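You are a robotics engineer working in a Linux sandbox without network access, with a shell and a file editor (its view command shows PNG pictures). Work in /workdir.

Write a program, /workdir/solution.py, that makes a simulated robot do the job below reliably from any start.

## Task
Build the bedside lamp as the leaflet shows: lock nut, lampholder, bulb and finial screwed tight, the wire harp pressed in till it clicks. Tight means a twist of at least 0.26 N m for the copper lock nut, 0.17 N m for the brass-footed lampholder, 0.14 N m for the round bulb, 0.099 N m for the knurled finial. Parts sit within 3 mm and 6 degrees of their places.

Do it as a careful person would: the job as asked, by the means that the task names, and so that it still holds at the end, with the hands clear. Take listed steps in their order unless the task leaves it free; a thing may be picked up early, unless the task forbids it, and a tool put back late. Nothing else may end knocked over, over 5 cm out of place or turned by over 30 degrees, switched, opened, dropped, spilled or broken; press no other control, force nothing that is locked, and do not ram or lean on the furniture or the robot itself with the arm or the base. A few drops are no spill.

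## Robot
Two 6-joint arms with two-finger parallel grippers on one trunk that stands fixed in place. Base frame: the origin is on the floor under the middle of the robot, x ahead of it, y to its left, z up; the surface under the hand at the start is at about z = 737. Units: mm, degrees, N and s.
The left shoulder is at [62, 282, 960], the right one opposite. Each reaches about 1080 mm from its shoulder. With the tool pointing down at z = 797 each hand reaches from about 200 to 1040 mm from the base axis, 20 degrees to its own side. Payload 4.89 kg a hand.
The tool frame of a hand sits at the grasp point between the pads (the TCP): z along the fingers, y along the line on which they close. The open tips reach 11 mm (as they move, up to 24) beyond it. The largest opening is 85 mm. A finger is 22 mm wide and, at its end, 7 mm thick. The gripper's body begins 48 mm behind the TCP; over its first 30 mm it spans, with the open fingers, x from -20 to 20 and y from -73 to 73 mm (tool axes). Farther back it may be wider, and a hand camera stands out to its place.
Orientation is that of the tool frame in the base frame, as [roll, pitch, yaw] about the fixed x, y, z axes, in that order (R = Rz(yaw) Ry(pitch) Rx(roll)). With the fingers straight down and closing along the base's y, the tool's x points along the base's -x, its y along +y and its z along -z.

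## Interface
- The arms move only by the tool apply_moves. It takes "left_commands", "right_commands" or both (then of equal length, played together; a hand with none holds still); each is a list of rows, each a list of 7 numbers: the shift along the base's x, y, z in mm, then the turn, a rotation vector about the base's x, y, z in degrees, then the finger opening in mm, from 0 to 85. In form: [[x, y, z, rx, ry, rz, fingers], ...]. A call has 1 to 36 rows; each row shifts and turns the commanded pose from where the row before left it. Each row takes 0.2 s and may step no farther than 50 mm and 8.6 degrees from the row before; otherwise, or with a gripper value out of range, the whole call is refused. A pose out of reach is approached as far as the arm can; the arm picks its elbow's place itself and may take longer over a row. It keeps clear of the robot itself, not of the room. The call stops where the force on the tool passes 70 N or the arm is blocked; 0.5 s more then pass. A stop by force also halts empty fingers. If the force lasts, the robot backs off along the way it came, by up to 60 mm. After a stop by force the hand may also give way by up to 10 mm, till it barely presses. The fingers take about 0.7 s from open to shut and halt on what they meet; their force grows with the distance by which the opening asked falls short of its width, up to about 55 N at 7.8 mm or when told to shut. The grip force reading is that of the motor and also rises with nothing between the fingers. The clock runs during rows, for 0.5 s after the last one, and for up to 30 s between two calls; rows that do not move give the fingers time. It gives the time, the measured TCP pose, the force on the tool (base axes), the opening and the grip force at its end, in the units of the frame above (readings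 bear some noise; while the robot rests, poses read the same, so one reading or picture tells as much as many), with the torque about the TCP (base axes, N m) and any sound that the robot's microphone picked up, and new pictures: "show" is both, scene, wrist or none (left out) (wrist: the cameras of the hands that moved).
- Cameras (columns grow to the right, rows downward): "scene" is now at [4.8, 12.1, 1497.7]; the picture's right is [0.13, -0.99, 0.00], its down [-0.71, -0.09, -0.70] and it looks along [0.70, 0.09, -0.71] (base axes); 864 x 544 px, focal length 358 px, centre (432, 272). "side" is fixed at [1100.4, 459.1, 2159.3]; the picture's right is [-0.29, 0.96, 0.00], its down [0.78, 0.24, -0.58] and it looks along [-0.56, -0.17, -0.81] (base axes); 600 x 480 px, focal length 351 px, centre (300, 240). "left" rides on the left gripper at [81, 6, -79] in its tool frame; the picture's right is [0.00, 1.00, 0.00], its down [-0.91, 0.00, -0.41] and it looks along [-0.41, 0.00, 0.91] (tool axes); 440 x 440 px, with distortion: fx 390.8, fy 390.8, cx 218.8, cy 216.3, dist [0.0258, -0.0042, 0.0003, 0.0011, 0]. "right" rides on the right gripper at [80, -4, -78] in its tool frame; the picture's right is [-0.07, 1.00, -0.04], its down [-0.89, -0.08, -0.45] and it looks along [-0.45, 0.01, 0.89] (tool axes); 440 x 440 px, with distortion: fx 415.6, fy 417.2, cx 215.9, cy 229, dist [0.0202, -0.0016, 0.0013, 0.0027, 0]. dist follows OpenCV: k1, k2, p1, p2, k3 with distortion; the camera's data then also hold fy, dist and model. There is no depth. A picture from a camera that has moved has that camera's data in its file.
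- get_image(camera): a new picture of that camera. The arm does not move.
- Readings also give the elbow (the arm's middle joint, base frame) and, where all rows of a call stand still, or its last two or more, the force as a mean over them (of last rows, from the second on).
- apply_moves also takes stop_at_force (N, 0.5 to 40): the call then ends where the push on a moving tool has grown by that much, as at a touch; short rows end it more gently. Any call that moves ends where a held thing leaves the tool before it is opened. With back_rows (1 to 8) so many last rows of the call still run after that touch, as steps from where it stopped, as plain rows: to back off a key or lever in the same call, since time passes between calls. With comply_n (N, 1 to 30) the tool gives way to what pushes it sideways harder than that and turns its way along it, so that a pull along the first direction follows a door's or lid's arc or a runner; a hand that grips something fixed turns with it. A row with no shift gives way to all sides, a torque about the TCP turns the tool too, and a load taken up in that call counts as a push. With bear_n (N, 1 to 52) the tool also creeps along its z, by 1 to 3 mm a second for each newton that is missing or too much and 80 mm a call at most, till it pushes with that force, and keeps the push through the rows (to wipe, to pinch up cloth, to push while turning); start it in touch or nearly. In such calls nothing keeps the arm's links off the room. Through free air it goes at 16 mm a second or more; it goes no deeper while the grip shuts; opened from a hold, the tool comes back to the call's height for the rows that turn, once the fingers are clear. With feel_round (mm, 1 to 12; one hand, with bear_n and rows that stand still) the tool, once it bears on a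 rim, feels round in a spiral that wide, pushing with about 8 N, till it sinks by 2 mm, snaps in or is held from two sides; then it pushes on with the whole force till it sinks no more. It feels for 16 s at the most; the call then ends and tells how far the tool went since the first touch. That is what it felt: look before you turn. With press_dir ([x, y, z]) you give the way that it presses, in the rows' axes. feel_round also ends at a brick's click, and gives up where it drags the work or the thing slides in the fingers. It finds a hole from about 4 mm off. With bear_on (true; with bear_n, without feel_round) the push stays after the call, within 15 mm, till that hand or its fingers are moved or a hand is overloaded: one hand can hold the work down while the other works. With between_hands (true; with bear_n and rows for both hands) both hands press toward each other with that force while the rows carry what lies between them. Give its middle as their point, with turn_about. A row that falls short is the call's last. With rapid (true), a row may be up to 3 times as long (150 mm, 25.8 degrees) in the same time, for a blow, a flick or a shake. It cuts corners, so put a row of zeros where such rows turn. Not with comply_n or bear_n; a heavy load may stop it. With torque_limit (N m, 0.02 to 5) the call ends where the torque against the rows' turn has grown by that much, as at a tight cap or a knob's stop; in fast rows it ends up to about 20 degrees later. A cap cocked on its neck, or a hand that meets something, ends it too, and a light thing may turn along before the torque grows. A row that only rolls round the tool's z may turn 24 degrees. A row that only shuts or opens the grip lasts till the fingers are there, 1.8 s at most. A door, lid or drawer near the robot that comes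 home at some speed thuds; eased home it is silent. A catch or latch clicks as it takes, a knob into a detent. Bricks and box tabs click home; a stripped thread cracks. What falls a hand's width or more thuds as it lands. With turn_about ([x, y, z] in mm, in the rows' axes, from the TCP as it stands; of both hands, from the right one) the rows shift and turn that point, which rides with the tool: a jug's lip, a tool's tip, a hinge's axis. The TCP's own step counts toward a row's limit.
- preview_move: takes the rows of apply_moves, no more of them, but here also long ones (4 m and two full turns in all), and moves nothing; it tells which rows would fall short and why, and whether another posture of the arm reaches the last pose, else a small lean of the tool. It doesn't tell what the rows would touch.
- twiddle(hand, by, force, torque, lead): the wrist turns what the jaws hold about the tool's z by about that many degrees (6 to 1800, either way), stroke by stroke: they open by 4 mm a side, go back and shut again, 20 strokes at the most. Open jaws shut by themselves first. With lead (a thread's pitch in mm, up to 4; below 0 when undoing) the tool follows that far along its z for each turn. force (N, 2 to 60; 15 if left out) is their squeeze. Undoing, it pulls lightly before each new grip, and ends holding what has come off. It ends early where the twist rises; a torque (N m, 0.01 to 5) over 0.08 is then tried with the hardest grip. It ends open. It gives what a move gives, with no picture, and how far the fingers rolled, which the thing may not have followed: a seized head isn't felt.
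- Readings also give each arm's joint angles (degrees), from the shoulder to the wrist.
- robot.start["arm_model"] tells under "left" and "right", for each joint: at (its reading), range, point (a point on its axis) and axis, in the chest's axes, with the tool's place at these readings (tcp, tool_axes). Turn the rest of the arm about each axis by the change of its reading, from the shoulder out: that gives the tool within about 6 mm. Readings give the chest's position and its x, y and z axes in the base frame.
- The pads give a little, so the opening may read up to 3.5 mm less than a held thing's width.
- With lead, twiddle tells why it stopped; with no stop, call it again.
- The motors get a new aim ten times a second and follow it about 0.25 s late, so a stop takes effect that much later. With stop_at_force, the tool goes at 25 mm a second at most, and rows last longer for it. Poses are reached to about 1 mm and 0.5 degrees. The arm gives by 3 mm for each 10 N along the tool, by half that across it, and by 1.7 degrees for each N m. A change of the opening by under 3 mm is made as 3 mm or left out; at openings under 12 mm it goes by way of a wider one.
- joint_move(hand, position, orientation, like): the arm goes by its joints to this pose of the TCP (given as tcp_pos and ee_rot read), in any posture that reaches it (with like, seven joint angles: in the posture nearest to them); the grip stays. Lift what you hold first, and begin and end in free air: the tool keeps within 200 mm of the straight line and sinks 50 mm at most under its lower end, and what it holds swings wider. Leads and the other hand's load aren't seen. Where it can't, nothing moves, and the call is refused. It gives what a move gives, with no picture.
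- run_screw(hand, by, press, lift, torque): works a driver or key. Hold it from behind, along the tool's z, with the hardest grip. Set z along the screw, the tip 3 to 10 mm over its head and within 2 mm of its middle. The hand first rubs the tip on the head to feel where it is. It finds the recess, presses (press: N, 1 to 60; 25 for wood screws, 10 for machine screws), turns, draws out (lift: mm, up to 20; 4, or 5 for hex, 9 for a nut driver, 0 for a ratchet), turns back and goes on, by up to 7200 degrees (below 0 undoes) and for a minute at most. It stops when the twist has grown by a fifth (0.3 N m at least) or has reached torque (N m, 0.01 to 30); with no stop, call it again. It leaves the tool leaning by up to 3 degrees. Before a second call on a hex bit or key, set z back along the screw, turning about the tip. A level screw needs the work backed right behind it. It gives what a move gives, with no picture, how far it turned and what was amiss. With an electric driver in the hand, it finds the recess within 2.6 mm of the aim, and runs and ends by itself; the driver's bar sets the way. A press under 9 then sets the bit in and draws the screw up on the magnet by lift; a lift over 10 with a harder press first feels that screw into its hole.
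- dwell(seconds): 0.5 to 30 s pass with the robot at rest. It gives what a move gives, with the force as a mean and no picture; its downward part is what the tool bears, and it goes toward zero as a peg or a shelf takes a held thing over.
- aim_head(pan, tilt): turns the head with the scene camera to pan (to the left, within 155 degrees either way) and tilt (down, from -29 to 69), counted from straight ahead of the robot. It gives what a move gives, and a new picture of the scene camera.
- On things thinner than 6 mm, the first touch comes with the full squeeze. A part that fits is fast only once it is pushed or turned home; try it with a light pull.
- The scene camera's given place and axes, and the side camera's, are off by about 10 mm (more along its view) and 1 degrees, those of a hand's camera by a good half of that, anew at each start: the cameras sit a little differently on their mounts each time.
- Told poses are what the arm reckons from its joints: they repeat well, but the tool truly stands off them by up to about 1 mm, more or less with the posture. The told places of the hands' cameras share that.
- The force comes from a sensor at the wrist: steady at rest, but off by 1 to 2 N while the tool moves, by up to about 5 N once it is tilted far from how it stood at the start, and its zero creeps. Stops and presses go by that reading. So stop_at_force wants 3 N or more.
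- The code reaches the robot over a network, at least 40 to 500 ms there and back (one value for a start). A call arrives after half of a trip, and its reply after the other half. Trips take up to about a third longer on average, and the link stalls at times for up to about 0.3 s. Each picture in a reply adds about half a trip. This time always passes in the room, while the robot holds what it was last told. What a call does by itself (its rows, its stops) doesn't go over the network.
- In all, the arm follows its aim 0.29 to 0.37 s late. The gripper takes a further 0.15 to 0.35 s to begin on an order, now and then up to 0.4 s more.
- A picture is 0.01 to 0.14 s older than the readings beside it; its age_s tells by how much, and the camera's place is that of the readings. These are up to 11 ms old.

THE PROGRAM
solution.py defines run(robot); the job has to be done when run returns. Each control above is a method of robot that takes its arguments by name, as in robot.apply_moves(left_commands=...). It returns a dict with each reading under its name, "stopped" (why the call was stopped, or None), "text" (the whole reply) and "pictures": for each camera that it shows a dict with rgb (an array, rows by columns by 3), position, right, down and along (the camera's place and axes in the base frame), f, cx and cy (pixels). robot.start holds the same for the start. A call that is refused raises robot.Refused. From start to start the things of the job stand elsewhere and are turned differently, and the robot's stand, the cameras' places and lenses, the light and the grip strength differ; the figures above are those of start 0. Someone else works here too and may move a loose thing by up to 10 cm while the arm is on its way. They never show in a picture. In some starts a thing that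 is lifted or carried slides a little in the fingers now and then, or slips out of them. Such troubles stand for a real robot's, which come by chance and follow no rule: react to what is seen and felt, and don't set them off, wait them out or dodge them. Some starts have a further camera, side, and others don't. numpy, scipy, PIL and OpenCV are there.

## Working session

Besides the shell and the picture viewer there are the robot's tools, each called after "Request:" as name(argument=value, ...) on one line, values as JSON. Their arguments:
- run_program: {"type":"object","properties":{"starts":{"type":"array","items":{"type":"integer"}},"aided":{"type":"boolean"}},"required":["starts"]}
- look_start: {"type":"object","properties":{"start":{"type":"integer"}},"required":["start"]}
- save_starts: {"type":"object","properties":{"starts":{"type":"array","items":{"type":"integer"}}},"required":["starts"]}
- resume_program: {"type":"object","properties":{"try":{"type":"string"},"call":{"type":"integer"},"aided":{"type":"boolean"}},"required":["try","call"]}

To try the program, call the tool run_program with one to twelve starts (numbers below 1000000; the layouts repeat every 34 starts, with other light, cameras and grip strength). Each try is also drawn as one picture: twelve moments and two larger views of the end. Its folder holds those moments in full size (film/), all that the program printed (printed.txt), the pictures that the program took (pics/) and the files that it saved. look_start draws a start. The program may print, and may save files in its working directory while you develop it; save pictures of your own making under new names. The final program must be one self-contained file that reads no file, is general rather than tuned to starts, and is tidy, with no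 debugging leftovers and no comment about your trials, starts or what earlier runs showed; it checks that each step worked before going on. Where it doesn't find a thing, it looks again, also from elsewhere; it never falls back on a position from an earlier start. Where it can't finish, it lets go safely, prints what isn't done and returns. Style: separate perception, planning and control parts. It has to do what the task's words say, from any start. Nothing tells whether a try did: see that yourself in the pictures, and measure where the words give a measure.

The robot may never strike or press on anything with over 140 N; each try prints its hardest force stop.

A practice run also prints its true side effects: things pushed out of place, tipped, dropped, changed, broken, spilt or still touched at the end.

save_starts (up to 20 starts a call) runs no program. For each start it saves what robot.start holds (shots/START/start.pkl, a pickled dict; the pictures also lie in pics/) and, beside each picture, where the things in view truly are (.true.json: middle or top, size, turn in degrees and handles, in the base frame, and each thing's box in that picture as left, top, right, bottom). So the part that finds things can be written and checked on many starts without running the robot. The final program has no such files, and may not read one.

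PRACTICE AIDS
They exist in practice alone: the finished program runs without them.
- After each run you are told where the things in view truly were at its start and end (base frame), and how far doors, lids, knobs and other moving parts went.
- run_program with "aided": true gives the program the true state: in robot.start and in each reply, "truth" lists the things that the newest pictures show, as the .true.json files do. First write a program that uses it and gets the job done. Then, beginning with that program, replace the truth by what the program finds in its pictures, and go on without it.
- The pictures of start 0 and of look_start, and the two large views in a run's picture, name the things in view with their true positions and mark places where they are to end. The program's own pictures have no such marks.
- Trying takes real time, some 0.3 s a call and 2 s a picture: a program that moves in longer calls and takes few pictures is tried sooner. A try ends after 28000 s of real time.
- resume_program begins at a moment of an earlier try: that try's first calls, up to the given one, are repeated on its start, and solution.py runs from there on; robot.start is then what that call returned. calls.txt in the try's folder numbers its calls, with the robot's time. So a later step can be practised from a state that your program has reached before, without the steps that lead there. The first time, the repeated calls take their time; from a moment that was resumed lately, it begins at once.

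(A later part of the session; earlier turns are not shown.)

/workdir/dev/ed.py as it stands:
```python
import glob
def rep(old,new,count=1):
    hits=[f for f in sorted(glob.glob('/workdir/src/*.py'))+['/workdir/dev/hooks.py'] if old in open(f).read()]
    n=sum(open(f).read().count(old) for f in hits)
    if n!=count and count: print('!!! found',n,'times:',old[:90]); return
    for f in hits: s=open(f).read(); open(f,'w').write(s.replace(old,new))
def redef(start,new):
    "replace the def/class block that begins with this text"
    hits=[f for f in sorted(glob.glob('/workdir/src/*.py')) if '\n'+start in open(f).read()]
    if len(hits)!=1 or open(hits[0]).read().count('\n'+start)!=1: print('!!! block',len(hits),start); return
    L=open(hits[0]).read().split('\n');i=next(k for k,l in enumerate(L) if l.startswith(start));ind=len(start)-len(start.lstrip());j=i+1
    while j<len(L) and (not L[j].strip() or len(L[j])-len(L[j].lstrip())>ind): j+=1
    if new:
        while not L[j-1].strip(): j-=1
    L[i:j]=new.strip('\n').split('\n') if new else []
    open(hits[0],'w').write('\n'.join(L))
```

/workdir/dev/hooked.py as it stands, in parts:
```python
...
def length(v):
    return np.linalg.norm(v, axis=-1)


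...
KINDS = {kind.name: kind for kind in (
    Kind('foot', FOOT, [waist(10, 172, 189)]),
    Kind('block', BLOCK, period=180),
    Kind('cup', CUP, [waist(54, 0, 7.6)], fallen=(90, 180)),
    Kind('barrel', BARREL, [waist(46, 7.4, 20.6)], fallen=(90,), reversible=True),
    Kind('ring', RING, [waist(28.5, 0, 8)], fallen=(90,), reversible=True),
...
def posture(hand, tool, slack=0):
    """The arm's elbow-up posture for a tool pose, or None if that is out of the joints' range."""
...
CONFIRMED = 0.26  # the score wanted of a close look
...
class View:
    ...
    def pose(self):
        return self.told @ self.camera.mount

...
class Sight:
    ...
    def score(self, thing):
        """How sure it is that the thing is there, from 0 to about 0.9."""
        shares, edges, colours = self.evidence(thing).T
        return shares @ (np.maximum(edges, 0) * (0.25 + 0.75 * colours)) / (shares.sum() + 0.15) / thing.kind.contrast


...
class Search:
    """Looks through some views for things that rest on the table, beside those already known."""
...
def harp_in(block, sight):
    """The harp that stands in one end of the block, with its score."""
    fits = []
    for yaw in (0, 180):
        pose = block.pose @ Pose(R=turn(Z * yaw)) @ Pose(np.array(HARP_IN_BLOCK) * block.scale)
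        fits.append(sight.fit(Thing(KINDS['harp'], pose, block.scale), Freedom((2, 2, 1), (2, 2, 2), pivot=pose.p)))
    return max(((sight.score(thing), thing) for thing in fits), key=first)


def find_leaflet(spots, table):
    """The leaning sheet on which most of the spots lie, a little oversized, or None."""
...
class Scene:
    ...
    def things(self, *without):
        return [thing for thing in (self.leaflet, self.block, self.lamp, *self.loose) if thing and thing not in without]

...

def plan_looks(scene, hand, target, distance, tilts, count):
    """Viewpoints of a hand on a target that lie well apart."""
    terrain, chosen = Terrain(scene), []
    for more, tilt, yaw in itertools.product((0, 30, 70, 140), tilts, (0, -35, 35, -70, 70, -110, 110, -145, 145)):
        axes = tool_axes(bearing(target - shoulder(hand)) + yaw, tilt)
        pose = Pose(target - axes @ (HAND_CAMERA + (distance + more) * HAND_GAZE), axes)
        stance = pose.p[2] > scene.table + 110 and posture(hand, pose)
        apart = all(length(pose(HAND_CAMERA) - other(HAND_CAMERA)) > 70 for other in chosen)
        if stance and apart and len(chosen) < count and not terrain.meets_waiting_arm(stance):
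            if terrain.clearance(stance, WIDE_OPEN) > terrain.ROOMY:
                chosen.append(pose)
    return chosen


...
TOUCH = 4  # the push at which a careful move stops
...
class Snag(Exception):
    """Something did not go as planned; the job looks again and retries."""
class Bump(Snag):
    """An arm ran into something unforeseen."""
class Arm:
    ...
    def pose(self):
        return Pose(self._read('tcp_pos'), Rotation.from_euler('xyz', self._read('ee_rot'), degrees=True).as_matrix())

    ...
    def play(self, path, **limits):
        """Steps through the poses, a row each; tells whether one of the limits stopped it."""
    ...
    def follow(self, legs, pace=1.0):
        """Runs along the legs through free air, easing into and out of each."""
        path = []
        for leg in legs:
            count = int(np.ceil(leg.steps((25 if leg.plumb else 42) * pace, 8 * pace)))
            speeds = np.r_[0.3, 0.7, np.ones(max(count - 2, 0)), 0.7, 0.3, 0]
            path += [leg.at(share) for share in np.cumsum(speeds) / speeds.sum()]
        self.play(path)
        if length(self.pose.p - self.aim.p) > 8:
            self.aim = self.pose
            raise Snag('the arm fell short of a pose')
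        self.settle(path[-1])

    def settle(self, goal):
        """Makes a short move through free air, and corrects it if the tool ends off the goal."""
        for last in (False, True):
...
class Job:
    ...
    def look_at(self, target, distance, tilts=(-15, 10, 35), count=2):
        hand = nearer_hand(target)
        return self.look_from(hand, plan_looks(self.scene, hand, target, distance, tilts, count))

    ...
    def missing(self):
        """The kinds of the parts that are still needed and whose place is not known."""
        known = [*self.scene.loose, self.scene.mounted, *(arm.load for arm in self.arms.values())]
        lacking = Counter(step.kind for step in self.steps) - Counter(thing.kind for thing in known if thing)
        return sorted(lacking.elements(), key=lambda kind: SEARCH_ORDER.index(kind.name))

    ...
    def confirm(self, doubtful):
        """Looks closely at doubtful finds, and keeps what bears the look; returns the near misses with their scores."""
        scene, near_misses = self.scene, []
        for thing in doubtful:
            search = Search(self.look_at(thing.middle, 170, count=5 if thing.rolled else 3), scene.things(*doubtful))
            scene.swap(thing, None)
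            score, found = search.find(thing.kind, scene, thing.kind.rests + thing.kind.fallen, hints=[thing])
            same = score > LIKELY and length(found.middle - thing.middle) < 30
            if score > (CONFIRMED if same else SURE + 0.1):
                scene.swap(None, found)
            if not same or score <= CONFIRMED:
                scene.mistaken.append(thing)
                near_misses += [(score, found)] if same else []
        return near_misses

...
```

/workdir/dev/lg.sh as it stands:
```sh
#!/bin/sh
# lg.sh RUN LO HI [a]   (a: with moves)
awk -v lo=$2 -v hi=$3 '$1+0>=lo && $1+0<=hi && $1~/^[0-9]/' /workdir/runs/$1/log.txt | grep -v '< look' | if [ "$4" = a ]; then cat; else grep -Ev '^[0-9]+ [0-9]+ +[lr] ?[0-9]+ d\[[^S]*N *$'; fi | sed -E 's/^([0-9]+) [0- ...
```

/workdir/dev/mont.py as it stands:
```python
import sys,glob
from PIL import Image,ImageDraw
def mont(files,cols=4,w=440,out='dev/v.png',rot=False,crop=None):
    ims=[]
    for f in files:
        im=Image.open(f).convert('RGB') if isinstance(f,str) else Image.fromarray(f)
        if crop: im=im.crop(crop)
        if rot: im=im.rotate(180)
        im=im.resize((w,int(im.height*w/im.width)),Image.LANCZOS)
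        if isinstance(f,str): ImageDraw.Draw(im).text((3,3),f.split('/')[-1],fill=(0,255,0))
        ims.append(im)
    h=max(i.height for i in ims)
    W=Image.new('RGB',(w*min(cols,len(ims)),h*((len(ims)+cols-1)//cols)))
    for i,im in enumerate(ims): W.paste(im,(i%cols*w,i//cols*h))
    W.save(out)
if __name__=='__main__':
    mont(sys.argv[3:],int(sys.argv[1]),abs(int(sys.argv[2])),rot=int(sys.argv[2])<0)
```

View /workdir/dev/v.png

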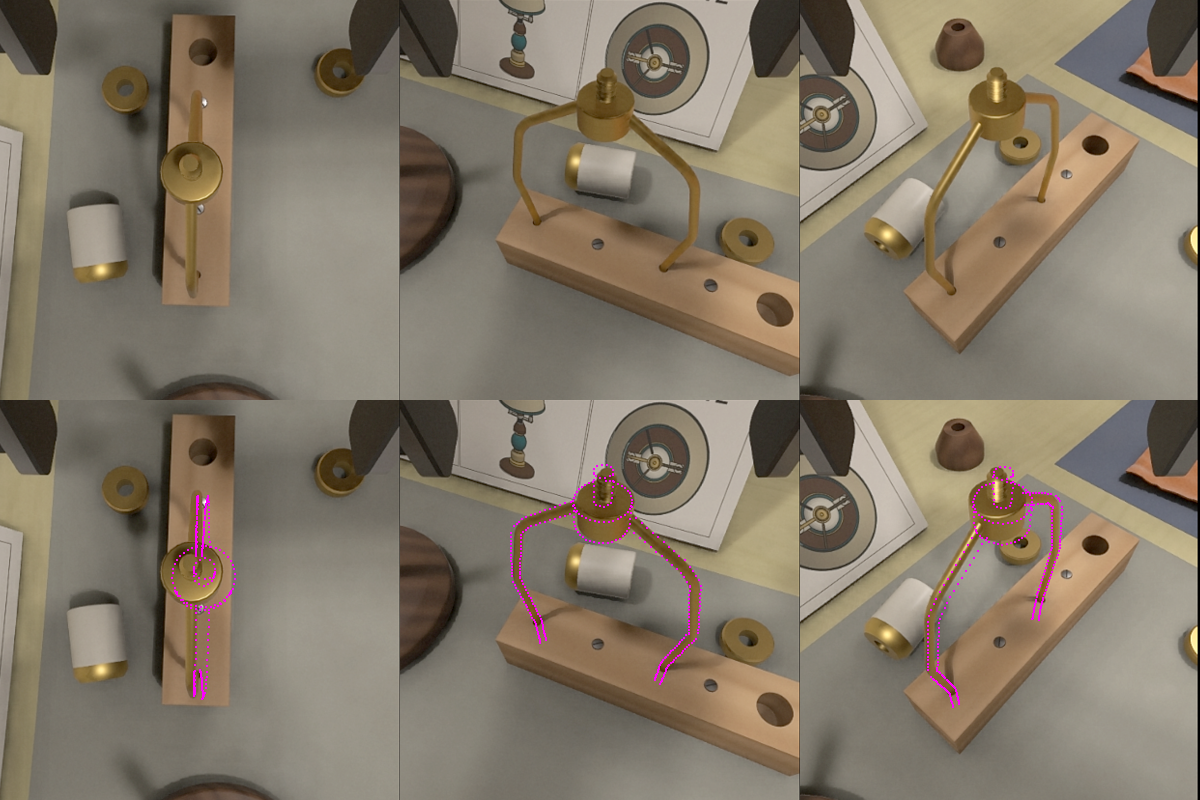

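```bash
cd /workdir; grep -n "plan_looks" src/*.py dev/*.py | grep -v "hooked\|dry_src\|built" ; cat > /tmp/e1.py <<'E'
import sys; sys.path.insert(0,'dev')
from ed import *
rep('''    """The harp that stands in one end of the block, with its score."""''','''    """The harp that stands in one end of the block, with its score; in that place a fair fit is a sure one."""''')
rep('''    return max(((sight.score(thing), thing) for thing in fits), key=first)


def find_leaflet''','''    score, harp = max(((sight.score(thing), thing) for thing in fits), key=first)
    return 1 if score > CONFIRMED else score, harp


def find_leaflet''')
rep('''def plan_looks(scene, hand, target, distance, tilts, count):
    """Viewpoints of a hand on a target that lie well apart."""''','''def plan_looks(scene, hand, target, distance, tilts, count, unseen=()):
    """Viewpoints of a hand on a target that lie well apart, and above parts of the unseen kinds."""
    lowest = scene.table + max([110, *(kind.shape.height + 45 for kind in unseen)])''')
rep("stance = pose.p[2] > scene.table + 110 and posture(hand, pose)","stance = pose.p[2] > lowest and posture(hand, pose)")
rep("plan_looks(self.scene, hand, target, distance, tilts, count))","plan_looks(self.scene, hand, target, distance, tilts, count, self.missing()))")
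rep('''            search = Search(self.look_at(thing.middle, 170, count=5 if thing.rolled else 3), scene.things(*doubtful))
''','''            views = self.look_at(thing.middle, max(170, 3.3 * thing.reach), count=5 if thing.rolled else 3)
            search = Search(views, scene.things(*doubtful))
''')
rep('''        if length(self.pose.p - self.aim.p) > 8:
            self.aim = self.pose
            raise Snag('the arm fell short of a pose')
''','''        if length(self.pose.p - self.aim.p) > 8:
            if length(self.force) > 3 * TOUCH:
                self.play(path[::-1][:6])
                raise Bump('the hand met something on its way')
            self.aim = self.pose
            raise Snag('the arm fell short of a pose')
''')
E
python3 /tmp/e1.py; python3 dev/build.py dev | grep -v "unused local"; cat > /tmp/t.py <<'E'
import sys; sys.path.insert(0,'dev')
from rl import *
for k in KINDS.values(): print(k.name, round(k.shape.reach), k.shape.height, end='; ')
E
dev/py /tmp/t.py; for s in 81 82 83 84 85; do echo; grep -h "SNAG\|heard" runs/033_start$s/log.txt | cut -c1-200; done
```

```text
src/30_planning.py:581:def plan_looks(scene, hand, target, distance, tilts, count):
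src/50_job.py:62:        return self.look_from(hand, plan_looks(self.scene, hand, target, distance, tilts, count))
src/50_job.py:381:        views = self.look_from(helper, plan_looks(scene, helper, arm.load.place(Z * 30), 260, (40, 55, 25), 3))
foot 113 189.5; block 85 31.0; cup 28 12.0; barrel 25 28.0; ring 15 8.0; ball 26 44.0; cone 24 26.0; sleeve 12 14.0; saddle 43 16.0; nut 12 10.0; lampholder 25 42.0; bulb 35 70.30000000000001; harp 77 135.0; shade 88 96.0; finial 16 26.91; 
70 198 !!SNAG in take the fingers did not close on the cup
74 215 !!SNAG in take the cup is not where it was
666 1678  r 3 d[0.3 -0.1 -1.3 0 0 0] g0.0 -> [669 168.6 1023] F[1.5 -0.8 5] Tz0.17 w16.4 92.2N heard: snap
699 1774 !!SNAG in take stopped in row 1 (right hand): the held thing left the tool; the commanded pose is now the measured one
705 1795 !!SNAG in take the finial is not where it was

615 1511  r 3 d[0.2 -0.1 -1.3 0 0 0] g0.0 -> [675.1 161.6 1049.9] F[-2.1 1.8 10.2] Tz-0.03 w17.7 52.4N heard: snap
649 1607 !!SNAG in set_down stopped in row 9 (left hand): the held thing left the tool; the commanded pose is now the measured one

570 1231  r 3 d[0.1 0 -1.7 0 0 0] g0.0 -> [728.5 -73.6 1034.9] F[-3.7 -1.4 11.5] Tz0.01 w18.0 75.4N heard: snap
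583 1259 !!SNAG in put_on stopped in row 6 (left hand): the held thing left the tool; the commanded pose is now the measured one
651 1434  r28 d[83.4 -350 281.8 0 0 -24.9] g12.9 -> [680.2 132.5 985.2] F[-0.4 0 0.4] Tz0.00 w12.8 0.0N STOP:row 13 (right held thing left the tool; the c heard: thud
651 1434 !!SNAG in put_on stopped in row 13 (right hand): the held thing left the tool; the commanded pose is now the measured one

207 482 !!SNAG in take the saddle is not where it was
583 1228  r 3 d[-0.1 0.3 -1.2 0 0 0] g0.0 -> [655.5 189.1 1043.9] F[0.9 1 8.8] Tz0.17 w17.3 90.0N heard: snap
646 1391 !!SNAG in build stopped in row 7 (left hand): the held thing left the tool; the commanded pose is now the measured one

107 281 !!SNAG in take the barrel is not where it was
599 1418  r 3 d[0.4 -0.2 -1.4 0 0 0] g0.0 -> [727.9 95.8 1022.9] F[0.4 -0.7 8] Tz0.00 w16.8 73.2N heard: snap
```

```bash
cd /workdir; W=190 dev/lg.sh 033_start81 63 78 a | grep -v "< look\|> travel" | head -40; W=190 dev/lg.sh 033_start81 690 712 a | grep -v "< look\|> travel" | head -50
```

```text
63 l18 d[-419.7 359.4 227 16.5 29.1 59.1] g85.0 -> [480.3 459.4 1090.4] F[0.3 -0.3 -0.6] Tz-0.02 w85.2 0.1N 
64 r 1 d[0 0 0 0 0 0] g61.1 -> [479.9 -459.8 1090.1] F[-0.1 -0.5 -0.3] Tz-0.01 w61.2 0.1N 
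65 r26 d[335.9 609.1 -280 11.5 -42.9 30] g61.1 -> [815.9 149.6 810.1] F[1.5 -0.5 1] Tz0.15 w61.2 0.0N 
66 < track cup backing 0.87 hue 0.77 moved[0.2 -0.7 1] turned[0 0 0]
66 < sight_resting cup mid[822 151.8 747] tilt0.0 dir0 ERR[0 -0.2 1] Ttilt0 Tyaw-20.0
67 r 2 d[-0.4 -1.1 0 0 0 0] g61.1 -> [815 148.4 810.1] F[1.5 0.4 1.5] Tz0.06 w61.2 0.1N 
68 r15 d[0 0 -44.7 0 0 0] g61.1 stop4 -> [815 148.3 765.9] F[1.3 -0.5 0.4] Tz0.13 w61.2 0.0N 
69 r 1 d[0 0 0 0 0 0] g0.0 -> [814.8 148.5 765.8] F[0.5 0 0.9] Tz0.02 w0.0 73.9N 
70 r 1 d[0 0 0 0 0 0] g61.1 -> [815.5 148.6 765.5] F[0.7 0 0.6] Tz0.05 w61.6 0.0N 
70 !!SNAG in take the fingers did not close on the cup
70 > build =========== cup
70 < plan_site [733.5 76.2 741.7] ['lampholder']
70 < plan_part left cup tool [826.1 155.9 765.8] ax[-26 -26 -43.9] yaw45.0 lean40 cost47 held[11.3 0 22.4] goal None
70 > take left cup tool [826.1 155.9 765.8] ax[-26 -26 -43.9] yaw45.0 lean40 cost47 held[11.3 0 22.4]
71 r28 d[-335.5 -608 324.7 -11.6 42.9 -30] g61.1 -> [479.4 -459.7 1090.1] F[-0.6 0.2 0.1] Tz-0.01 w61.6 0.2N 
72 l 1 d[0 0 0 0 0 0] g61.1 -> [480.3 459.3 1090.4] F[0.5 0 -0.1] Tz-0.02 w61.2 0.1N 
73 l26 d[346.1 -304.1 -279.2 -29.1 -12 -135] g61.1 -> [826 155.9 811.2] F[-1.1 -0.3 1.5] Tz0.06 w61.2 0.1N 
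74 < track cup backing -0.01 hue 0.52 moved[13.5 6.1 -0.4] turned[0 0 0]
74 < sight_resting None
74 !!SNAG in take the cup is not where it was
74 > sweep 
75 l26 d[-346.1 304.1 279.2 29 12 135] g61.1 -> [479.8 460 1090] F[1.1 -0.2 -0.1] Tz-0.01 w61.2 0.1N 
76 r 1 d[0 0 0 0 0 0] g85.0 -> [479.4 -459.6 1089.9] F[-0.2 0.4 0.3] Tz-0.01 w85.2 0.1N 
77 r16 d[185 495 -38.8 -1.5 8.9 20] g85.0 -> [664.7 34.9 1050.9] F[-0.4 0 0.6] Tz-0.01 w85.2 0.1N 
690 l 1 d[0 0 0 0 0 0] g14.7 -> [702.3 164.2 1030.6] F[-0.4 -1.3 2.3] Tz-0.01 w14.8 0.0N 
691 l 7 d[0 0 45 0 0 0] g14.7 -> [702.5 164.1 1073.7] F[0.1 -1.7 1.7] Tz-0.04 w14.8 0.1N 
692 < find_on_lamp 0.75 over seat -1.0 shade mid[675.4 166.5 972.6] tilt1.3 dir114 ERR[-0.6 0.5 -0.4] Ttilt0 Tyaw-5.0
692 > build =========== finial
692 < plan_part right finial tool [950.8 10 768.4] ax[10.3 31.2 -46.9] yaw71.8 lean135 cost51 held[-7.8 -0 16.7] goal [650.5 -188.8 751.2] ax[-56.5 0.7 -9.8] yaw-90.7
692 > take right finial tool [950.8 10 768.4] ax[10.3 31.2 -46.9] yaw71.8 lean135 cost51 held[-7.8 -0 16.7]
693 l12 d[-222.3 296 15.9 -0.4 -3.6 5.6] g14.7 -> [479.9 459.7 1089.3] F[-0.1 -2.1 1.4] Tz0.00 w14.8 0.0N 
694 r 1 d[0 0 0 0 0 0] g54.5 -> [479.9 -459.5 1090.4] F[0.2 -0.1 -0.7] Tz0.02 w54.9 0.1N 
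695 r21 d[470.8 470 -276.6 24.4 17.6 -108.2] g54.5 -> [950.5 10.6 813.6] F[2 -0.9 -0.3] Tz0.19 w54.9 0.1N 
696 < track finial backing 0.64 hue 0.91 moved[0.3 -1.4 -0] turned[0.1 0.1 0.9]
696 < sight_resting finial mid[946.9 20.7 748.1] tilt99.7 dir140 ERR[-0.1 -0.3 0.1] Ttilt100 Tyaw-131.0
697 r 2 d[0.8 -0.4 0 0 0 1] g54.5 -> [951.5 10 814] F[2.1 -0.6 0.5] Tz0.20 w54.9 0.0N 
698 r15 d[0 0 -44.9 0 0 0] g54.5 stop4 -> [951.1 10.1 768.4] F[2.3 -0.7 0.8] Tz0.21 w54.9 0.2N 
699 r 1 d[0 0 0 0 0 0] g11.5 -> [950.9 9.2 771.7] F[2.3 -1.3 1.7] Tz0.22 w11.6 0.0N STOP:row 1 (right held thing left the tool; the co
699 !!SNAG in take stopped in row 1 (right hand): the held thing left the tool; the commanded pose is now the measured one
699 > build =========== finial
699 < plan_part right finial tool [951.1 10.4 768.9] ax[12 26 -49.6] yaw-114.8 lean130 cost53 held[8 -0 16.9] goal [626.7 -192.9 751.2] ax[53 19.5 -9.6] yaw110.2
699 > take right finial tool [951.1 10.4 768.9] ax[12 26 -49.6] yaw-114.8 lean130 cost53 held[8 -0 16.9]
700 r 5 d[0.1 0.6 42.2 0 0 0] g11.5 -> [952 10.7 813.7] F[2.3 0.5 0.5] Tz0.17 w11.6 0.0N 
701 r 2 d[-1 -0.9 0.2 0 0.2 0] g11.5 -> [950.6 9.5 813.7] F[2.3 -0.1 -0.2] Tz0.19 w11.6 0.0N 
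702 r 1 d[0 0 0 0 0 0] g54.5 -> [950.6 9.6 813.9] F[2.1 0 0.3] Tz0.16 w54.3 0.2N 
703 r36 d[-15.4 -30.8 -0 -40.5 -8.6 172.6] g54.5 -> [934.7 -21 813.6] F[1.1 -0.5 -0.2] Tz0.09 w54.3 0.0N 
704 r 3 d[15.5 31.4 0 0 0 0] g54.5 -> [950.6 10.1 813.5] F[1.6 -0.5 0] Tz0.13 w54.3 0.1N 
705 < track finial backing 0.48 hue 0.82 moved[4.4 10 -0.1] turned[-0.8 2.2 24.2]
705 < sight_resting finial mid[949.6 27.6 748.3] tilt98.0 dir165 ERR[0.6 -0.4 0.3] Ttilt100 Tyaw-108.0
705 !!SNAG in take the finial is not where it was
705 > sweep 
706 r 1 d[0 0 0 0 0 0] g85.0 -> [950.8 9.9 813.6] F[1.6 -0.5 0] Tz0.13 w85.2 0.1N 
707 r13 d[-286.1 24.6 246.2 -25.7 28 -45.2] g85.0 -> [664 34.3 1059.8] F[0.2 0.1 -0.1] Tz0.01 w85.2 0.0N 
708 r 2 d[1 0.7 0.3 0.2 -0.2 0.1] g85.0 -> [665 35.7 1059.8] F[-0.1 -0.5 0.2] Tz-0.02 w85.2 0.0N 
710 r 7 d[25 -145 0 -0.1 1.1 -30] g85.0 -> [690.5 -109.7 1060.5] F[-0.2 -0.1 0.7] Tz0.00 w85.2 0.0N 
712 r 7 d[0 -150 0 0 -0.1 20] g85.0 -> [690.7 -260.3 1060.6] F[0.4 0 0.1] Tz0.01 w85.2 0.0N 
```

Request:
run_program(starts=[79,86,87,88,89,90,91,92,93], aided=true)

```text
start 79: the program ran to its end; ended at 1489 s after 721 calls; force stops 0; side effects: none; picture: runs/034_start79/film.png
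truly, at the start (base frame, mm): round lamp foot middle [885.0, 60.0, 836.0], turned -73.0 degrees; brass foot cup middle [721.0, 106.0, 744.0], turned -85.0 degrees; maple barrel middle [675.0, 202.0, 752.0], turned 84.0 degrees; brass ring middle [809.0, -201.0, 742.0], turned -24.0 degrees; glazed ball middle [701.0, 297.0, 760.0], turned 127.0 degrees; brass ring middle [949.0, -188.0, 742.0], turned 42.0 degrees; walnut cone middle [1059.0, -239.0, 751.0], turned 120.0 degrees; black neck sleeve middle [765.0, 288.0, 745.0], turned -57.0 degrees; harp saddle middle [661.0, 40.0, 746.0], turned -58.0 degrees; linen shade middle [898.0, 285.0, 787.0], turned -109.0 degrees; copper lock nut middle [739.0, -29.0, 743.0], turned -87.0 degrees; brass-footed lampholder middle [960.0, -86.0, 754.0], turned 99.0 degrees; round bulb middle [678.0, -171.0, 756.0], turned -92.0 degrees; wire harp middle [901.0, -107.0, 811.0], turned -91.0 degrees; knurled finial middle [631.0, -150.0, 746.0], turned 154.0 degrees; orange duster middle [796.0, -452.0, 739.0], its own corners [[645.0, -320.0, 739.0], [660.0, -601.0, 739.0], [948.0, -585.0, 739.0], [931.0, -303.0, 739.0]], 99% lying open
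truly, at the end (base frame, mm): round lamp foot middle [759.0, 151.0, 836.0], turned -75.0 degrees; brass foot cup middle [760.0, 151.0, 767.0], turned -102.0 degrees; maple barrel middle [760.0, 151.0, 787.0], turned 113.0 degrees; brass ring middle [759.0, 151.0, 806.0], turned -56.0 degrees; glazed ball middle [760.0, 151.0, 832.0], turned 126.0 degrees; brass ring middle [759.0, 152.0, 859.0], turned 58.0 degrees; walnut cone middle [760.0, 151.0, 877.0], turned 134.0 degrees; black neck sleeve middle [760.0, 151.0, 897.0], turned -104.0 degrees; harp saddle middle [760.0, 151.0, 913.0], turned 27.0 degrees; linen shade middle [760.0, 151.0, 995.0], turned -122.0 degrees; brass-footed lampholder middle [759.0, 151.0, 947.0], turned 156.0 degrees; round bulb middle [759.0, 151.0, 987.0], turned -11.0 degrees; wire harp middle [760.0, 151.0, 977.0], turned 28.0 degrees; knurled finial middle [760.0, 151.0, 1053.0], turned -105.0 degrees; lantern pane middle [652.0, 505.0, 798.0], turned -91.0 degrees; copper roof middle [516.0, 526.0, 767.0], turned -121.0 degrees
The nut is tight at 0.50 N m.
The lampholder is tight at 0.90 N m.
The bulb is tight at 0.48 N m.
The finial is tight at 0.26 N m.
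The lamp is built.
calls 721 clock 1489 cpu 197

start 86: the program ran to its end; ended at 3476 s after 1758 calls; force stops 0; side effects: cl finial was dropped, not set down; picture: runs/034_start86/film.png
truly, at the start (base frame, mm): round lamp foot middle [902.0, 127.0, 821.0], turned -77.0 degrees; brass foot cup middle [762.0, 122.0, 738.0], turned -84.0 degrees; maple barrel middle [749.0, 213.0, 745.0], turned 156.0 degrees; brass ring middle [687.0, 31.0, 736.0], turned 4.0 degrees; glazed ball middle [689.0, 172.0, 753.0], turned 140.0 degrees; brass ring middle [852.0, 1.0, 736.0], turned 17.0 degrees; walnut cone middle [691.0, 325.0, 744.0], turned 68.0 degrees; black neck sleeve middle [943.0, 0.0, 739.0], turned -155.0 degrees; harp saddle middle [710.0, -161.0, 740.0], turned 55.0 degrees; linen shade middle [842.0, 324.0, 777.0], turned 167.0 degrees; copper lock nut middle [678.0, 405.0, 737.0], turned -149.0 degrees; brass-footed lampholder middle [661.0, -89.0, 747.0], turned 50.0 degrees; round bulb middle [766.0, -48.0, 748.0], turned 166.0 degrees; wire harp middle [909.0, -33.0, 799.0], turned -87.0 degrees; knurled finial middle [773.0, 5.0, 739.0], turned 50.0 degrees; lantern pane middle [615.0, 562.0, 793.0], turned -87.0 degrees
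truly, at the end (base frame, mm): round lamp foot middle [708.0, 127.0, 821.0], turned -83.0 degrees; brass foot cup middle [708.0, 127.0, 758.0], turned -120.0 degrees; maple barrel middle [708.0, 126.0, 777.0], turned 150.0 degrees; glazed ball middle [708.0, 127.0, 818.0], turned 134.0 degrees; walnut cone middle [708.0, 127.0, 858.0], turned 47.0 degrees; black neck sleeve middle [708.0, 127.0, 877.0], turned -132.0 degrees; harp saddle middle [708.0, 126.0, 891.0], turned 22.0 degrees; linen shade middle [636.0, 288.0, 791.0], turned -112.0 degrees; copper lock nut middle [708.0, 127.0, 897.0], turned -22.0 degrees; brass-footed lampholder middle [708.0, 127.0, 923.0], turned 120.0 degrees; round bulb middle [708.0, 127.0, 958.0], turned 68.0 degrees; wire harp middle [616.0, 275.0, 797.0], turned 159.0 degrees; lantern pane middle [615.0, 562.0, 793.0], turned -87.0 degrees; lantern pane middle [661.0, 565.0, 793.0], turned -87.0 degrees; copper roof middle [509.0, 602.0, 763.0], turned -104.0 degrees; lantern pane middle [696.0, 567.0, 793.0], turned -87.0 degrees
The nut is tight at 0.51 N m.
The lampholder is tight at 0.53 N m.
The bulb is tight at 0.70 N m.
Snag: the harp did not click.
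Snag: stopped in row 27 (left hand): the held thing left the tool; the commanded pose is now the measured one.
Snag: the lamp does not stand where it can be seen.
Snag: the lamp does not stand where it can be seen.
Snag: the lamp does not stand where it can be seen.
Snag: the lamp does not stand where it can be seen.
Snag: the lamp does not stand where it can be seen.
Snag: the lamp does not stand where it can be seen.
Snag: the lamp does not stand where it can be seen.
Snag: the lamp does not stand where it can be seen.
Snag: the lamp does not stand where it can be seen.
Snag: the lamp does not stand where it can be seen.
Not done: finial.
calls 1758 clock 3476 cpu 577

start 87: the program ran to its end; ended at 1623 s after 785 calls; force stops 0; side effects: none; picture: runs/034_start87/film.png
truly, at the start (base frame, mm): round lamp foot middle [877.0, 60.0, 838.0], turned 106.0 degrees; brass foot cup middle [695.0, 65.0, 752.0], turned -22.0 degrees; maple barrel middle [815.0, -138.0, 760.0], turned -47.0 degrees; brass ring middle [691.0, 219.0, 751.0], turned -81.0 degrees; glazed ball middle [721.0, 365.0, 768.0], turned 118.0 degrees; brass ring middle [766.0, 156.0, 751.0], turned 113.0 degrees; walnut cone middle [819.0, -50.0, 759.0], turned -80.0 degrees; black neck sleeve middle [653.0, 362.0, 753.0], turned 25.0 degrees; harp saddle middle [748.0, -249.0, 754.0], turned -77.0 degrees; linen shade middle [894.0, 281.0, 793.0], turned -71.0 degrees; copper lock nut middle [777.0, -3.0, 751.0], turned -126.0 degrees; brass-footed lampholder middle [689.0, -106.0, 762.0], turned -18.0 degrees; round bulb middle [610.0, -231.0, 762.0], turned -123.0 degrees; wire harp middle [897.0, -100.0, 815.0], turned -90.0 degrees; knurled finial middle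 [615.0, 82.0, 754.0], turned -3.0 degrees; lantern pane middle [637.0, 514.0, 815.0], turned -90.0 degrees
truly, at the end (base frame, mm): round lamp foot middle [748.0, 115.0, 838.0], turned 100.0 degrees; brass foot cup middle [748.0, 115.0, 773.0], turned -23.0 degrees; maple barrel middle [748.0, 115.0, 793.0], turned -24.0 degrees; brass ring middle [749.0, 115.0, 810.0], turned -119.0 degrees; glazed ball middle [748.0, 114.0, 835.0], turned 96.0 degrees; brass ring middle [748.0, 115.0, 860.0], turned 107.0 degrees; walnut cone middle [748.0, 114.0, 876.0], turned -72.0 degrees; harp saddle middle [748.0, 115.0, 909.0], turned 22.0 degrees; linen shade middle [748.0, 116.0, 986.0], turned 160.0 degrees; copper lock nut middle [748.0, 115.0, 915.0], turned 18.0 degrees; brass-footed lampholder middle [748.0, 115.0, 942.0], turned 142.0 degrees; round bulb middle [748.0, 115.0, 978.0], turned -1.0 degrees; wire harp middle [748.0, 115.0, 969.0], turned -159.0 degrees; knurled finial middle [748.0, 115.0, 1040.0], turned 31.0 degrees; lantern pane middle [637.0, 514.0, 815.0], turned -90.0 degrees; copper roof middle [527.0, 512.0, 780.0], turned -102.0 degrees
The nut is tight at 0.52 N m.
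The lampholder is tight at 0.52 N m.
The bulb is tight at 0.57 N m.
The finial is tight at 0.25 N m.
The lamp is built.
calls 785 clock 1623 cpu 158

start 88: the program ran to its end; ended at 1496 s after 733 calls; force stops 0; side effects: none; picture: runs/034_start88/film.png
truly, at the start (base frame, mm): round lamp foot middle [885.0, 146.0, 839.0], turned 177.0 degrees; brass foot cup middle [727.0, 172.0, 750.0], turned 30.0 degrees; maple barrel middle [876.0, 44.0, 758.0], turned -161.0 degrees; brass ring middle [685.0, -113.0, 748.0], turned -93.0 degrees; glazed ball middle [712.0, 376.0, 766.0], turned -57.0 degrees; brass ring middle [718.0, -29.0, 748.0], turned 83.0 degrees; walnut cone middle [1052.0, -154.0, 757.0], turned -86.0 degrees; black neck sleeve middle [990.0, 70.0, 751.0], turned 157.0 degrees; harp saddle middle [808.0, -125.0, 752.0], turned -60.0 degrees; linen shade middle [934.0, 324.0, 792.0], turned 105.0 degrees; copper lock nut middle [725.0, 241.0, 749.0], turned 53.0 degrees; brass-footed lampholder middle [649.0, 46.0, 759.0], turned -61.0 degrees; round bulb middle [901.0, -113.0, 761.0], turned -116.0 degrees; wire harp middle [945.0, -75.0, 815.0], turned -88.0 degrees; knurled finial middle [871.0, -224.0, 752.0], turned -9.0 degrees; lantern pane middle [663.0, 527.0, 811.0], turned -88.0 degrees
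truly, at the end (base frame, mm): round lamp foot middle [761.0, 142.0, 839.0], turned 176.0 degrees; brass foot cup middle [761.0, 142.0, 772.0], turned 28.0 degrees; maple barrel middle [761.0, 142.0, 792.0], turned -179.0 degrees; brass ring middle [762.0, 142.0, 810.0], turned -80.0 degrees; glazed ball middle [761.0, 142.0, 836.0], turned -59.0 degrees; brass ring middle [761.0, 142.0, 862.0], turned 50.0 degrees; walnut cone middle [761.0, 142.0, 879.0], turned -104.0 degrees; harp saddle middle [762.0, 142.0, 914.0], turned 27.0 degrees; linen shade middle [762.0, 142.0, 994.0], turned 116.0 degrees; brass-footed lampholder middle [761.0, 142.0, 947.0], turned 101.0 degrees; round bulb middle [761.0, 142.0, 985.0], turned -143.0 degrees; wire harp middle [762.0, 142.0, 976.0], turned -153.0 degrees; knurled finial middle [762.0, 142.0, 1050.0], turned -117.0 degrees; lantern pane middle [663.0, 527.0, 811.0], turned -88.0 degrees; copper roof middle [542.0, 526.0, 774.0], turned -92.0 degrees; lantern pane middle [714.0, 528.0, 811.0], turned -88.0 degrees
The nut is tight at 0.43 N m.
The lampholder is tight at 0.53 N m.
The bulb is tight at 0.45 N m.
The finial is tight at 0.26 N m.
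The lamp is built.
calls 733 clock 1496 cpu 144

start 89: the program ran to its end; ended at 1765 s after 760 calls; force stops 0; side effects: none; picture: runs/034_start89/film.png
truly, at the start (base frame, mm): round lamp foot middle [848.0, 280.0, 840.0], turned -119.0 degrees; brass foot cup middle [832.0, 41.0, 756.0], turned 137.0 degrees; maple barrel middle [630.0, 227.0, 763.0], turned 30.0 degrees; brass ring middle [685.0, 315.0, 754.0], turned 112.0 degrees; glazed ball middle [705.0, 133.0, 771.0], turned -120.0 degrees; brass ring middle [764.0, 115.0, 754.0], turned 9.0 degrees; walnut cone middle [697.0, 238.0, 762.0], turned -92.0 degrees; black neck sleeve middle [571.0, 517.0, 757.0], turned -147.0 degrees; harp saddle middle [919.0, 186.0, 758.0], turned -7.0 degrees; linen shade middle [793.0, 481.0, 795.0], turned 154.0 degrees; copper lock nut middle [796.0, -78.0, 755.0], turned -141.0 degrees; brass-footed lampholder middle [598.0, 458.0, 765.0], turned -113.0 degrees; round bulb middle [704.0, 20.0, 766.0], turned 81.0 degrees; wire harp middle [892.0, 72.0, 818.0], turned -84.0 degrees; knurled finial middle [823.0, 136.0, 757.0], turned 77.0 degrees; lantern pane middle [567.0, 652.0, 814.0], turned -84.0 degrees
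truly, at the end (base frame, mm): round lamp foot middle [669.0, 173.0, 840.0], turned -124.0 degrees; brass foot cup middle [669.0, 173.0, 776.0], turned 146.0 degrees; maple barrel middle [670.0, 172.0, 795.0], turned -5.0 degrees; glazed ball middle [670.0, 172.0, 837.0], turned -79.0 degrees; brass ring middle [669.0, 172.0, 862.0], turned 20.0 degrees; walnut cone middle [669.0, 172.0, 878.0], turned -113.0 degrees; harp saddle middle [669.0, 173.0, 911.0], turned -21.0 degrees; linen shade middle [669.0, 172.0, 987.0], turned 125.0 degrees; brass-footed lampholder middle [669.0, 173.0, 943.0], turned -173.0 degrees; round bulb middle [669.0, 173.0, 979.0], turned 173.0 degrees; wire harp middle [669.0, 173.0, 971.0], turned 159.0 degrees; knurled finial middle [669.0, 173.0, 1041.0], turned -79.0 degrees; lantern pane middle [567.0, 652.0, 814.0], turned -84.0 degrees; lantern pane middle [615.0, 657.0, 814.0], turned -84.0 degrees; lantern pane middle [652.0, 661.0, 814.0], turned -84.0 degrees; copper roof middle [434.0, 697.0, 780.0], turned -119.0 degrees
The nut is tight at 0.51 N m.
The lampholder is tight at 0.53 N m.
The bulb is tight at 0.43 N m.
The finial is tight at 0.28 N m.
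The lamp is built.
calls 760 clock 1765 cpu 184

start 90: the program ran to its end; ended at 1685 s after 776 calls; force stops 0; side effects: none; picture: runs/034_start90/film.png
truly, at the start (base frame, mm): round lamp foot middle [820.0, 106.0, 822.0], turned -69.0 degrees; brass foot cup middle [793.0, 2.0, 736.0], turned -169.0 degrees; maple barrel middle [680.0, -125.0, 744.0], turned 49.0 degrees; brass ring middle [605.0, 46.0, 734.0], turned 29.0 degrees; glazed ball middle [623.0, 220.0, 752.0], turned -102.0 degrees; brass ring middle [755.0, 249.0, 734.0], turned 89.0 degrees; walnut cone middle [693.0, 56.0, 743.0], turned 120.0 degrees; black neck sleeve middle [641.0, 118.0, 737.0], turned 77.0 degrees; harp saddle middle [640.0, -16.0, 738.0], turned 83.0 degrees; linen shade middle [807.0, 362.0, 777.0], turned -49.0 degrees; brass-footed lampholder middle [931.0, 143.0, 745.0], turned 45.0 degrees; round bulb middle [948.0, 4.0, 747.0], turned -77.0 degrees; wire harp middle [872.0, -35.0, 799.0], turned -87.0 degrees; knurled finial middle [753.0, -99.0, 738.0], turned 58.0 degrees; lantern pane middle [629.0, 565.0, 791.0], turned -87.0 degrees; lantern pane middle [664.0, 566.0, 791.0], turned -87.0 degrees
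truly, at the end (base frame, mm): round lamp foot middle [763.0, 142.0, 822.0], turned -72.0 degrees; brass foot cup middle [764.0, 142.0, 757.0], turned -143.0 degrees; maple barrel middle [763.0, 142.0, 777.0], turned 46.0 degrees; glazed ball middle [763.0, 142.0, 819.0], turned -90.0 degrees; walnut cone middle [763.0, 143.0, 860.0], turned 117.0 degrees; black neck sleeve middle [763.0, 142.0, 879.0], turned 133.0 degrees; harp saddle middle [763.0, 142.0, 894.0], turned -154.0 degrees; linen shade middle [764.0, 142.0, 971.0], turned -7.0 degrees; brass-footed lampholder middle [763.0, 142.0, 926.0], turned 65.0 degrees; round bulb middle [763.0, 142.0, 963.0], turned 6.0 degrees; wire harp middle [763.0, 142.0, 954.0], turned -155.0 degrees; knurled finial middle [763.0, 142.0, 1025.0], turned -179.0 degrees; lantern pane middle [584.0, 562.0, 791.0], turned -87.0 degrees; lantern pane middle [629.0, 565.0, 791.0], turned -87.0 degrees; copper roof middle [463.0, 535.0, 761.0], turned -140.0 degrees; lantern pane middle [664.0, 566.0, 791.0], turned -87.0 degrees
Snag: stopped in row 7 (left hand): the held thing left the tool; the commanded pose is now the measured one.
Snag: the saddle is not where it was.
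The nut is tight at 0.49 N m.
The lampholder is tight at 0.61 N m.
The bulb is tight at 0.55 N m.
The finial is tight at 0.29 N m.
The lamp is built.
calls 776 clock 1685 cpu 224

start 91: the program ran to its end; ended at 1774 s after 777 calls; force stops 0; side effects: none; picture: runs/034_start91/film.png
truly, at the start (base frame, mm): round lamp foot middle [840.0, 184.0, 839.0], turned 23.0 degrees; brass foot cup middle [702.0, 250.0, 752.0], turned -105.0 degrees; maple barrel middle [972.0, -1.0, 760.0], turned 22.0 degrees; brass ring middle [824.0, -75.0, 750.0], turned -23.0 degrees; glazed ball middle [642.0, 84.0, 768.0], turned -106.0 degrees; brass ring middle [726.0, -36.0, 750.0], turned -100.0 degrees; walnut cone middle [771.0, 25.0, 759.0], turned -151.0 degrees; black neck sleeve middle [742.0, 113.0, 753.0], turned 155.0 degrees; harp saddle middle [760.0, -188.0, 754.0], turned 144.0 degrees; linen shade middle [838.0, 378.0, 793.0], turned -157.0 degrees; copper lock nut middle [666.0, 388.0, 751.0], turned -105.0 degrees; brass-footed lampholder middle [634.0, 455.0, 762.0], turned -66.0 degrees; round bulb middle [947.0, -181.0, 764.0], turned -116.0 degrees; wire harp middle [922.0, -4.0, 816.0], turned -83.0 degrees; knurled finial middle [852.0, 59.0, 754.0], turned 72.0 degrees; lantern pane middle [589.0, 571.0, 811.0], turned -83.0 degrees
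truly, at the end (base frame, mm): round lamp foot middle [675.0, 201.0, 839.0], turned 21.0 degrees; brass foot cup middle [675.0, 201.0, 774.0], turned -92.0 degrees; maple barrel middle [674.0, 201.0, 793.0], turned 35.0 degrees; glazed ball middle [674.0, 201.0, 836.0], turned -138.0 degrees; walnut cone middle [674.0, 201.0, 878.0], turned -153.0 degrees; black neck sleeve middle [674.0, 201.0, 897.0], turned 137.0 degrees; harp saddle middle [674.0, 201.0, 912.0], turned -138.0 degrees; linen shade middle [674.0, 202.0, 990.0], turned -111.0 degrees; brass-footed lampholder middle [675.0, 201.0, 945.0], turned 169.0 degrees; round bulb middle [675.0, 201.0, 982.0], turned 2.0 degrees; wire harp middle [674.0, 201.0, 973.0], turned -138.0 degrees; knurled finial middle [674.0, 201.0, 1045.0], turned 138.0 degrees; lantern pane middle [589.0, 571.0, 811.0], turned -83.0 degrees; lantern pane middle [638.0, 577.0, 811.0], turned -83.0 degrees; copper roof middle [466.0, 563.0, 780.0], turned -130.0 degrees; lantern pane middle [674.0, 581.0, 811.0], turned -83.0 degrees
The nut is tight at 0.50 N m.
The lampholder is tight at 0.46 N m.
The bulb is tight at 0.44 N m.
The finial is tight at 0.26 N m.
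The lamp is built.
calls 777 clock 1774 cpu 185

start 92: the program ran to its end; ended at 1587 s after 716 calls; force stops 0; side effects: none; picture: runs/034_start92/film.png
truly, at the start (base frame, mm): round lamp foot middle [770.0, 155.0, 825.0], turned 104.0 degrees; brass foot cup middle [642.0, 341.0, 740.0], turned -51.0 degrees; maple barrel middle [619.0, 123.0, 748.0], turned 34.0 degrees; brass ring middle [633.0, -4.0, 738.0], turned -83.0 degrees; glazed ball middle [612.0, 238.0, 755.0], turned 132.0 degrees; brass ring middle [820.0, 256.0, 738.0], turned 71.0 degrees; walnut cone middle [817.0, -165.0, 747.0], turned -40.0 degrees; black neck sleeve middle [861.0, 263.0, 741.0], turned 101.0 degrees; harp saddle middle [648.0, -146.0, 742.0], turned 103.0 degrees; linen shade middle [828.0, 360.0, 780.0], turned -3.0 degrees; copper lock nut middle [713.0, 0.0, 739.0], turned -3.0 degrees; brass-footed lampholder middle [924.0, 121.0, 749.0], turned 14.0 degrees; round bulb middle [732.0, -78.0, 763.0], turned -143.0 degrees; wire harp middle [887.0, -13.0, 803.0], turned -85.0 degrees; knurled finial middle [809.0, -7.0, 742.0], turned 10.0 degrees; lantern pane middle [581.0, 575.0, 793.0], turned -85.0 degrees
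truly, at the end (base frame, mm): round lamp foot middle [770.0, 155.0, 825.0], turned 102.0 degrees; brass foot cup middle [771.0, 155.0, 761.0], turned -23.0 degrees; maple barrel middle [771.0, 154.0, 780.0], turned 30.0 degrees; glazed ball middle [770.0, 154.0, 822.0], turned 109.0 degrees; walnut cone middle [770.0, 155.0, 863.0], turned -58.0 degrees; harp saddle middle [771.0, 155.0, 897.0], turned -153.0 degrees; linen shade middle [771.0, 155.0, 973.0], turned -3.0 degrees; brass-footed lampholder middle [770.0, 155.0, 929.0], turned 138.0 degrees; round bulb middle [770.0, 155.0, 965.0], turned 35.0 degrees; wire harp middle [771.0, 155.0, 956.0], turned -153.0 degrees; knurled finial middle [771.0, 155.0, 1027.0], turned -127.0 degrees; lantern pane middle [581.0, 575.0, 793.0], turned -85.0 degrees; lantern pane middle [625.0, 579.0, 793.0], turned -85.0 degrees; copper roof middle [450.0, 565.0, 766.0], turned -64.0 degrees; lantern pane middle [658.0, 582.0, 793.0], turned -85.0 degrees; lantern pane middle [697.0, 585.0, 793.0], turned -85.0 degrees
The nut is tight at 0.51 N m.
The lampholder is tight at 0.60 N m.
The bulb is tight at 0.66 N m.
The finial is tight at 0.27 N m.
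The lamp is built.
calls 716 clock 1587 cpu 169

start 93: the program ran to its end; ended at 1536 s after 853 calls; force stops 0; side effects: none; picture: runs/034_start93/film.png
truly, at the start (base frame, mm): round lamp foot middle [790.0, 100.0, 827.0], turned 113.0 degrees; brass foot cup middle [809.0, -10.0, 744.0], turned -178.0 degrees; maple barrel middle [681.0, 387.0, 752.0], turned 168.0 degrees; brass ring middle [621.0, 252.0, 742.0], turned -158.0 degrees; glazed ball middle [718.0, 285.0, 759.0], turned -108.0 degrees; brass ring middle [943.0, 138.0, 742.0], turned 168.0 degrees; walnut cone middle [670.0, -61.0, 751.0], turned 72.0 degrees; black neck sleeve middle [619.0, 327.0, 745.0], turned 10.0 degrees; harp saddle middle [691.0, -189.0, 746.0], turned 83.0 degrees; linen shade middle [884.0, 331.0, 783.0], turned 100.0 degrees; copper lock nut middle [649.0, 173.0, 743.0], turned -45.0 degrees; brass-footed lampholder middle [654.0, -3.0, 753.0], turned 2.0 degrees; round bulb middle [829.0, -175.0, 755.0], turned -101.0 degrees; wire harp middle [887.0, -73.0, 806.0], turned -90.0 degrees; knurled finial middle [859.0, -220.0, 746.0], turned 118.0 degrees; lantern pane middle [631.0, 540.0, 801.0], turned -90.0 degrees
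truly, at the end (base frame, mm): round lamp foot middle [753.0, 110.0, 827.0], turned -113.0 degrees; brass foot cup middle [753.0, 111.0, 765.0], turned -74.0 degrees; maple barrel middle [752.0, 111.0, 783.0], turned -149.0 degrees; glazed ball middle [752.0, 110.0, 825.0], turned 130.0 degrees; walnut cone middle [753.0, 111.0, 865.0], turned -105.0 degrees; black neck sleeve middle [752.0, 110.0, 884.0], turned 126.0 degrees; harp saddle middle [752.0, 110.0, 898.0], turned -19.0 degrees; linen shade middle [752.0, 110.0, 973.0], turned -59.0 degrees; brass-footed lampholder middle [753.0, 110.0, 929.0], turned -66.0 degrees; round bulb middle [753.0, 110.0, 965.0], turned 176.0 degrees; wire harp middle [752.0, 110.0, 956.0], turned 161.0 degrees; knurled finial middle [752.0, 110.0, 1026.0], turned 35.0 degrees; lantern pane middle [631.0, 540.0, 801.0], turned -90.0 degrees; copper roof middle [507.0, 542.0, 768.0], turned -51.0 degrees; lantern pane middle [678.0, 540.0, 801.0], turned -90.0 degrees; lantern pane middle [714.0, 540.0, 801.0], turned -90.0 degrees
The nut is tight at 0.34 N m.
The lampholder is tight at 0.28 N m.
The bulb is tight at 0.27 N m.
The finial is tight at 0.27 N m.
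The lamp is built.
calls 853 clock 1536 cpu 153
```

```bash
cd /workdir; grep -h "SNAG\|heard\|=====" runs/034_start86/log.txt | cut -c1-200 | sed -n 11,30p
```

```text
496 1100 > build =========== bulb
573 1246 > build =========== harp
604 1313  r 3 d[0.5 -0.2 -1.4 0 0 0] g0.0 -> [701.8 129.7 1015.5] F[-0.6 -0.6 5.2] Tz-0.03 w16.8 65.3N heard: snap
608 1318 > build =========== shade
630 1369 > build =========== finial
675 1488  l13 d[0 0 -12 0 0 0] g11.6 stop4 -> [708.1 126.1 1039.1] F[0.6 0.1 1.1] Tz0.00 w16.4 31.4N STOP:row 4 (left force on the tool changed by as m heard: pop
702 1527 !!SNAG in press_till_click the harp did not click
705 1539  l36 d[-62.4 186.6 -242.8 0.2 0.1 110.8] g11.6 -> [657.4 282.1 887.6] F[0.8 -0.1 -0.2] Tz0.00 w10.4 0.0N STOP:row 27 (left held thing left the tool; the co heard: thud
705 1539 !!SNAG in set_down stopped in row 27 (left hand): the held thing left the tool; the commanded pose is now the measured one
836 1757 !!SNAG in check_lamp the lamp does not stand where it can be seen
926 1930 !!SNAG in check_lamp the lamp does not stand where it can be seen
1015 2100 !!SNAG in check_lamp the lamp does not stand where it can be seen
1144 2326 !!SNAG in check_lamp the lamp does not stand where it can be seen
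1232 2492 !!SNAG in check_lamp the lamp does not stand where it can be seen
1322 2660 !!SNAG in check_lamp the lamp does not stand where it can be seen
1448 2882 !!SNAG in check_lamp the lamp does not stand where it can be seen
1538 3055 !!SNAG in check_lamp the lamp does not stand where it can be seen
1628 3226 !!SNAG in check_lamp the lamp does not stand where it can be seen
1756 3455 !!SNAG in check_lamp the lamp does not stand where it can be seen
```

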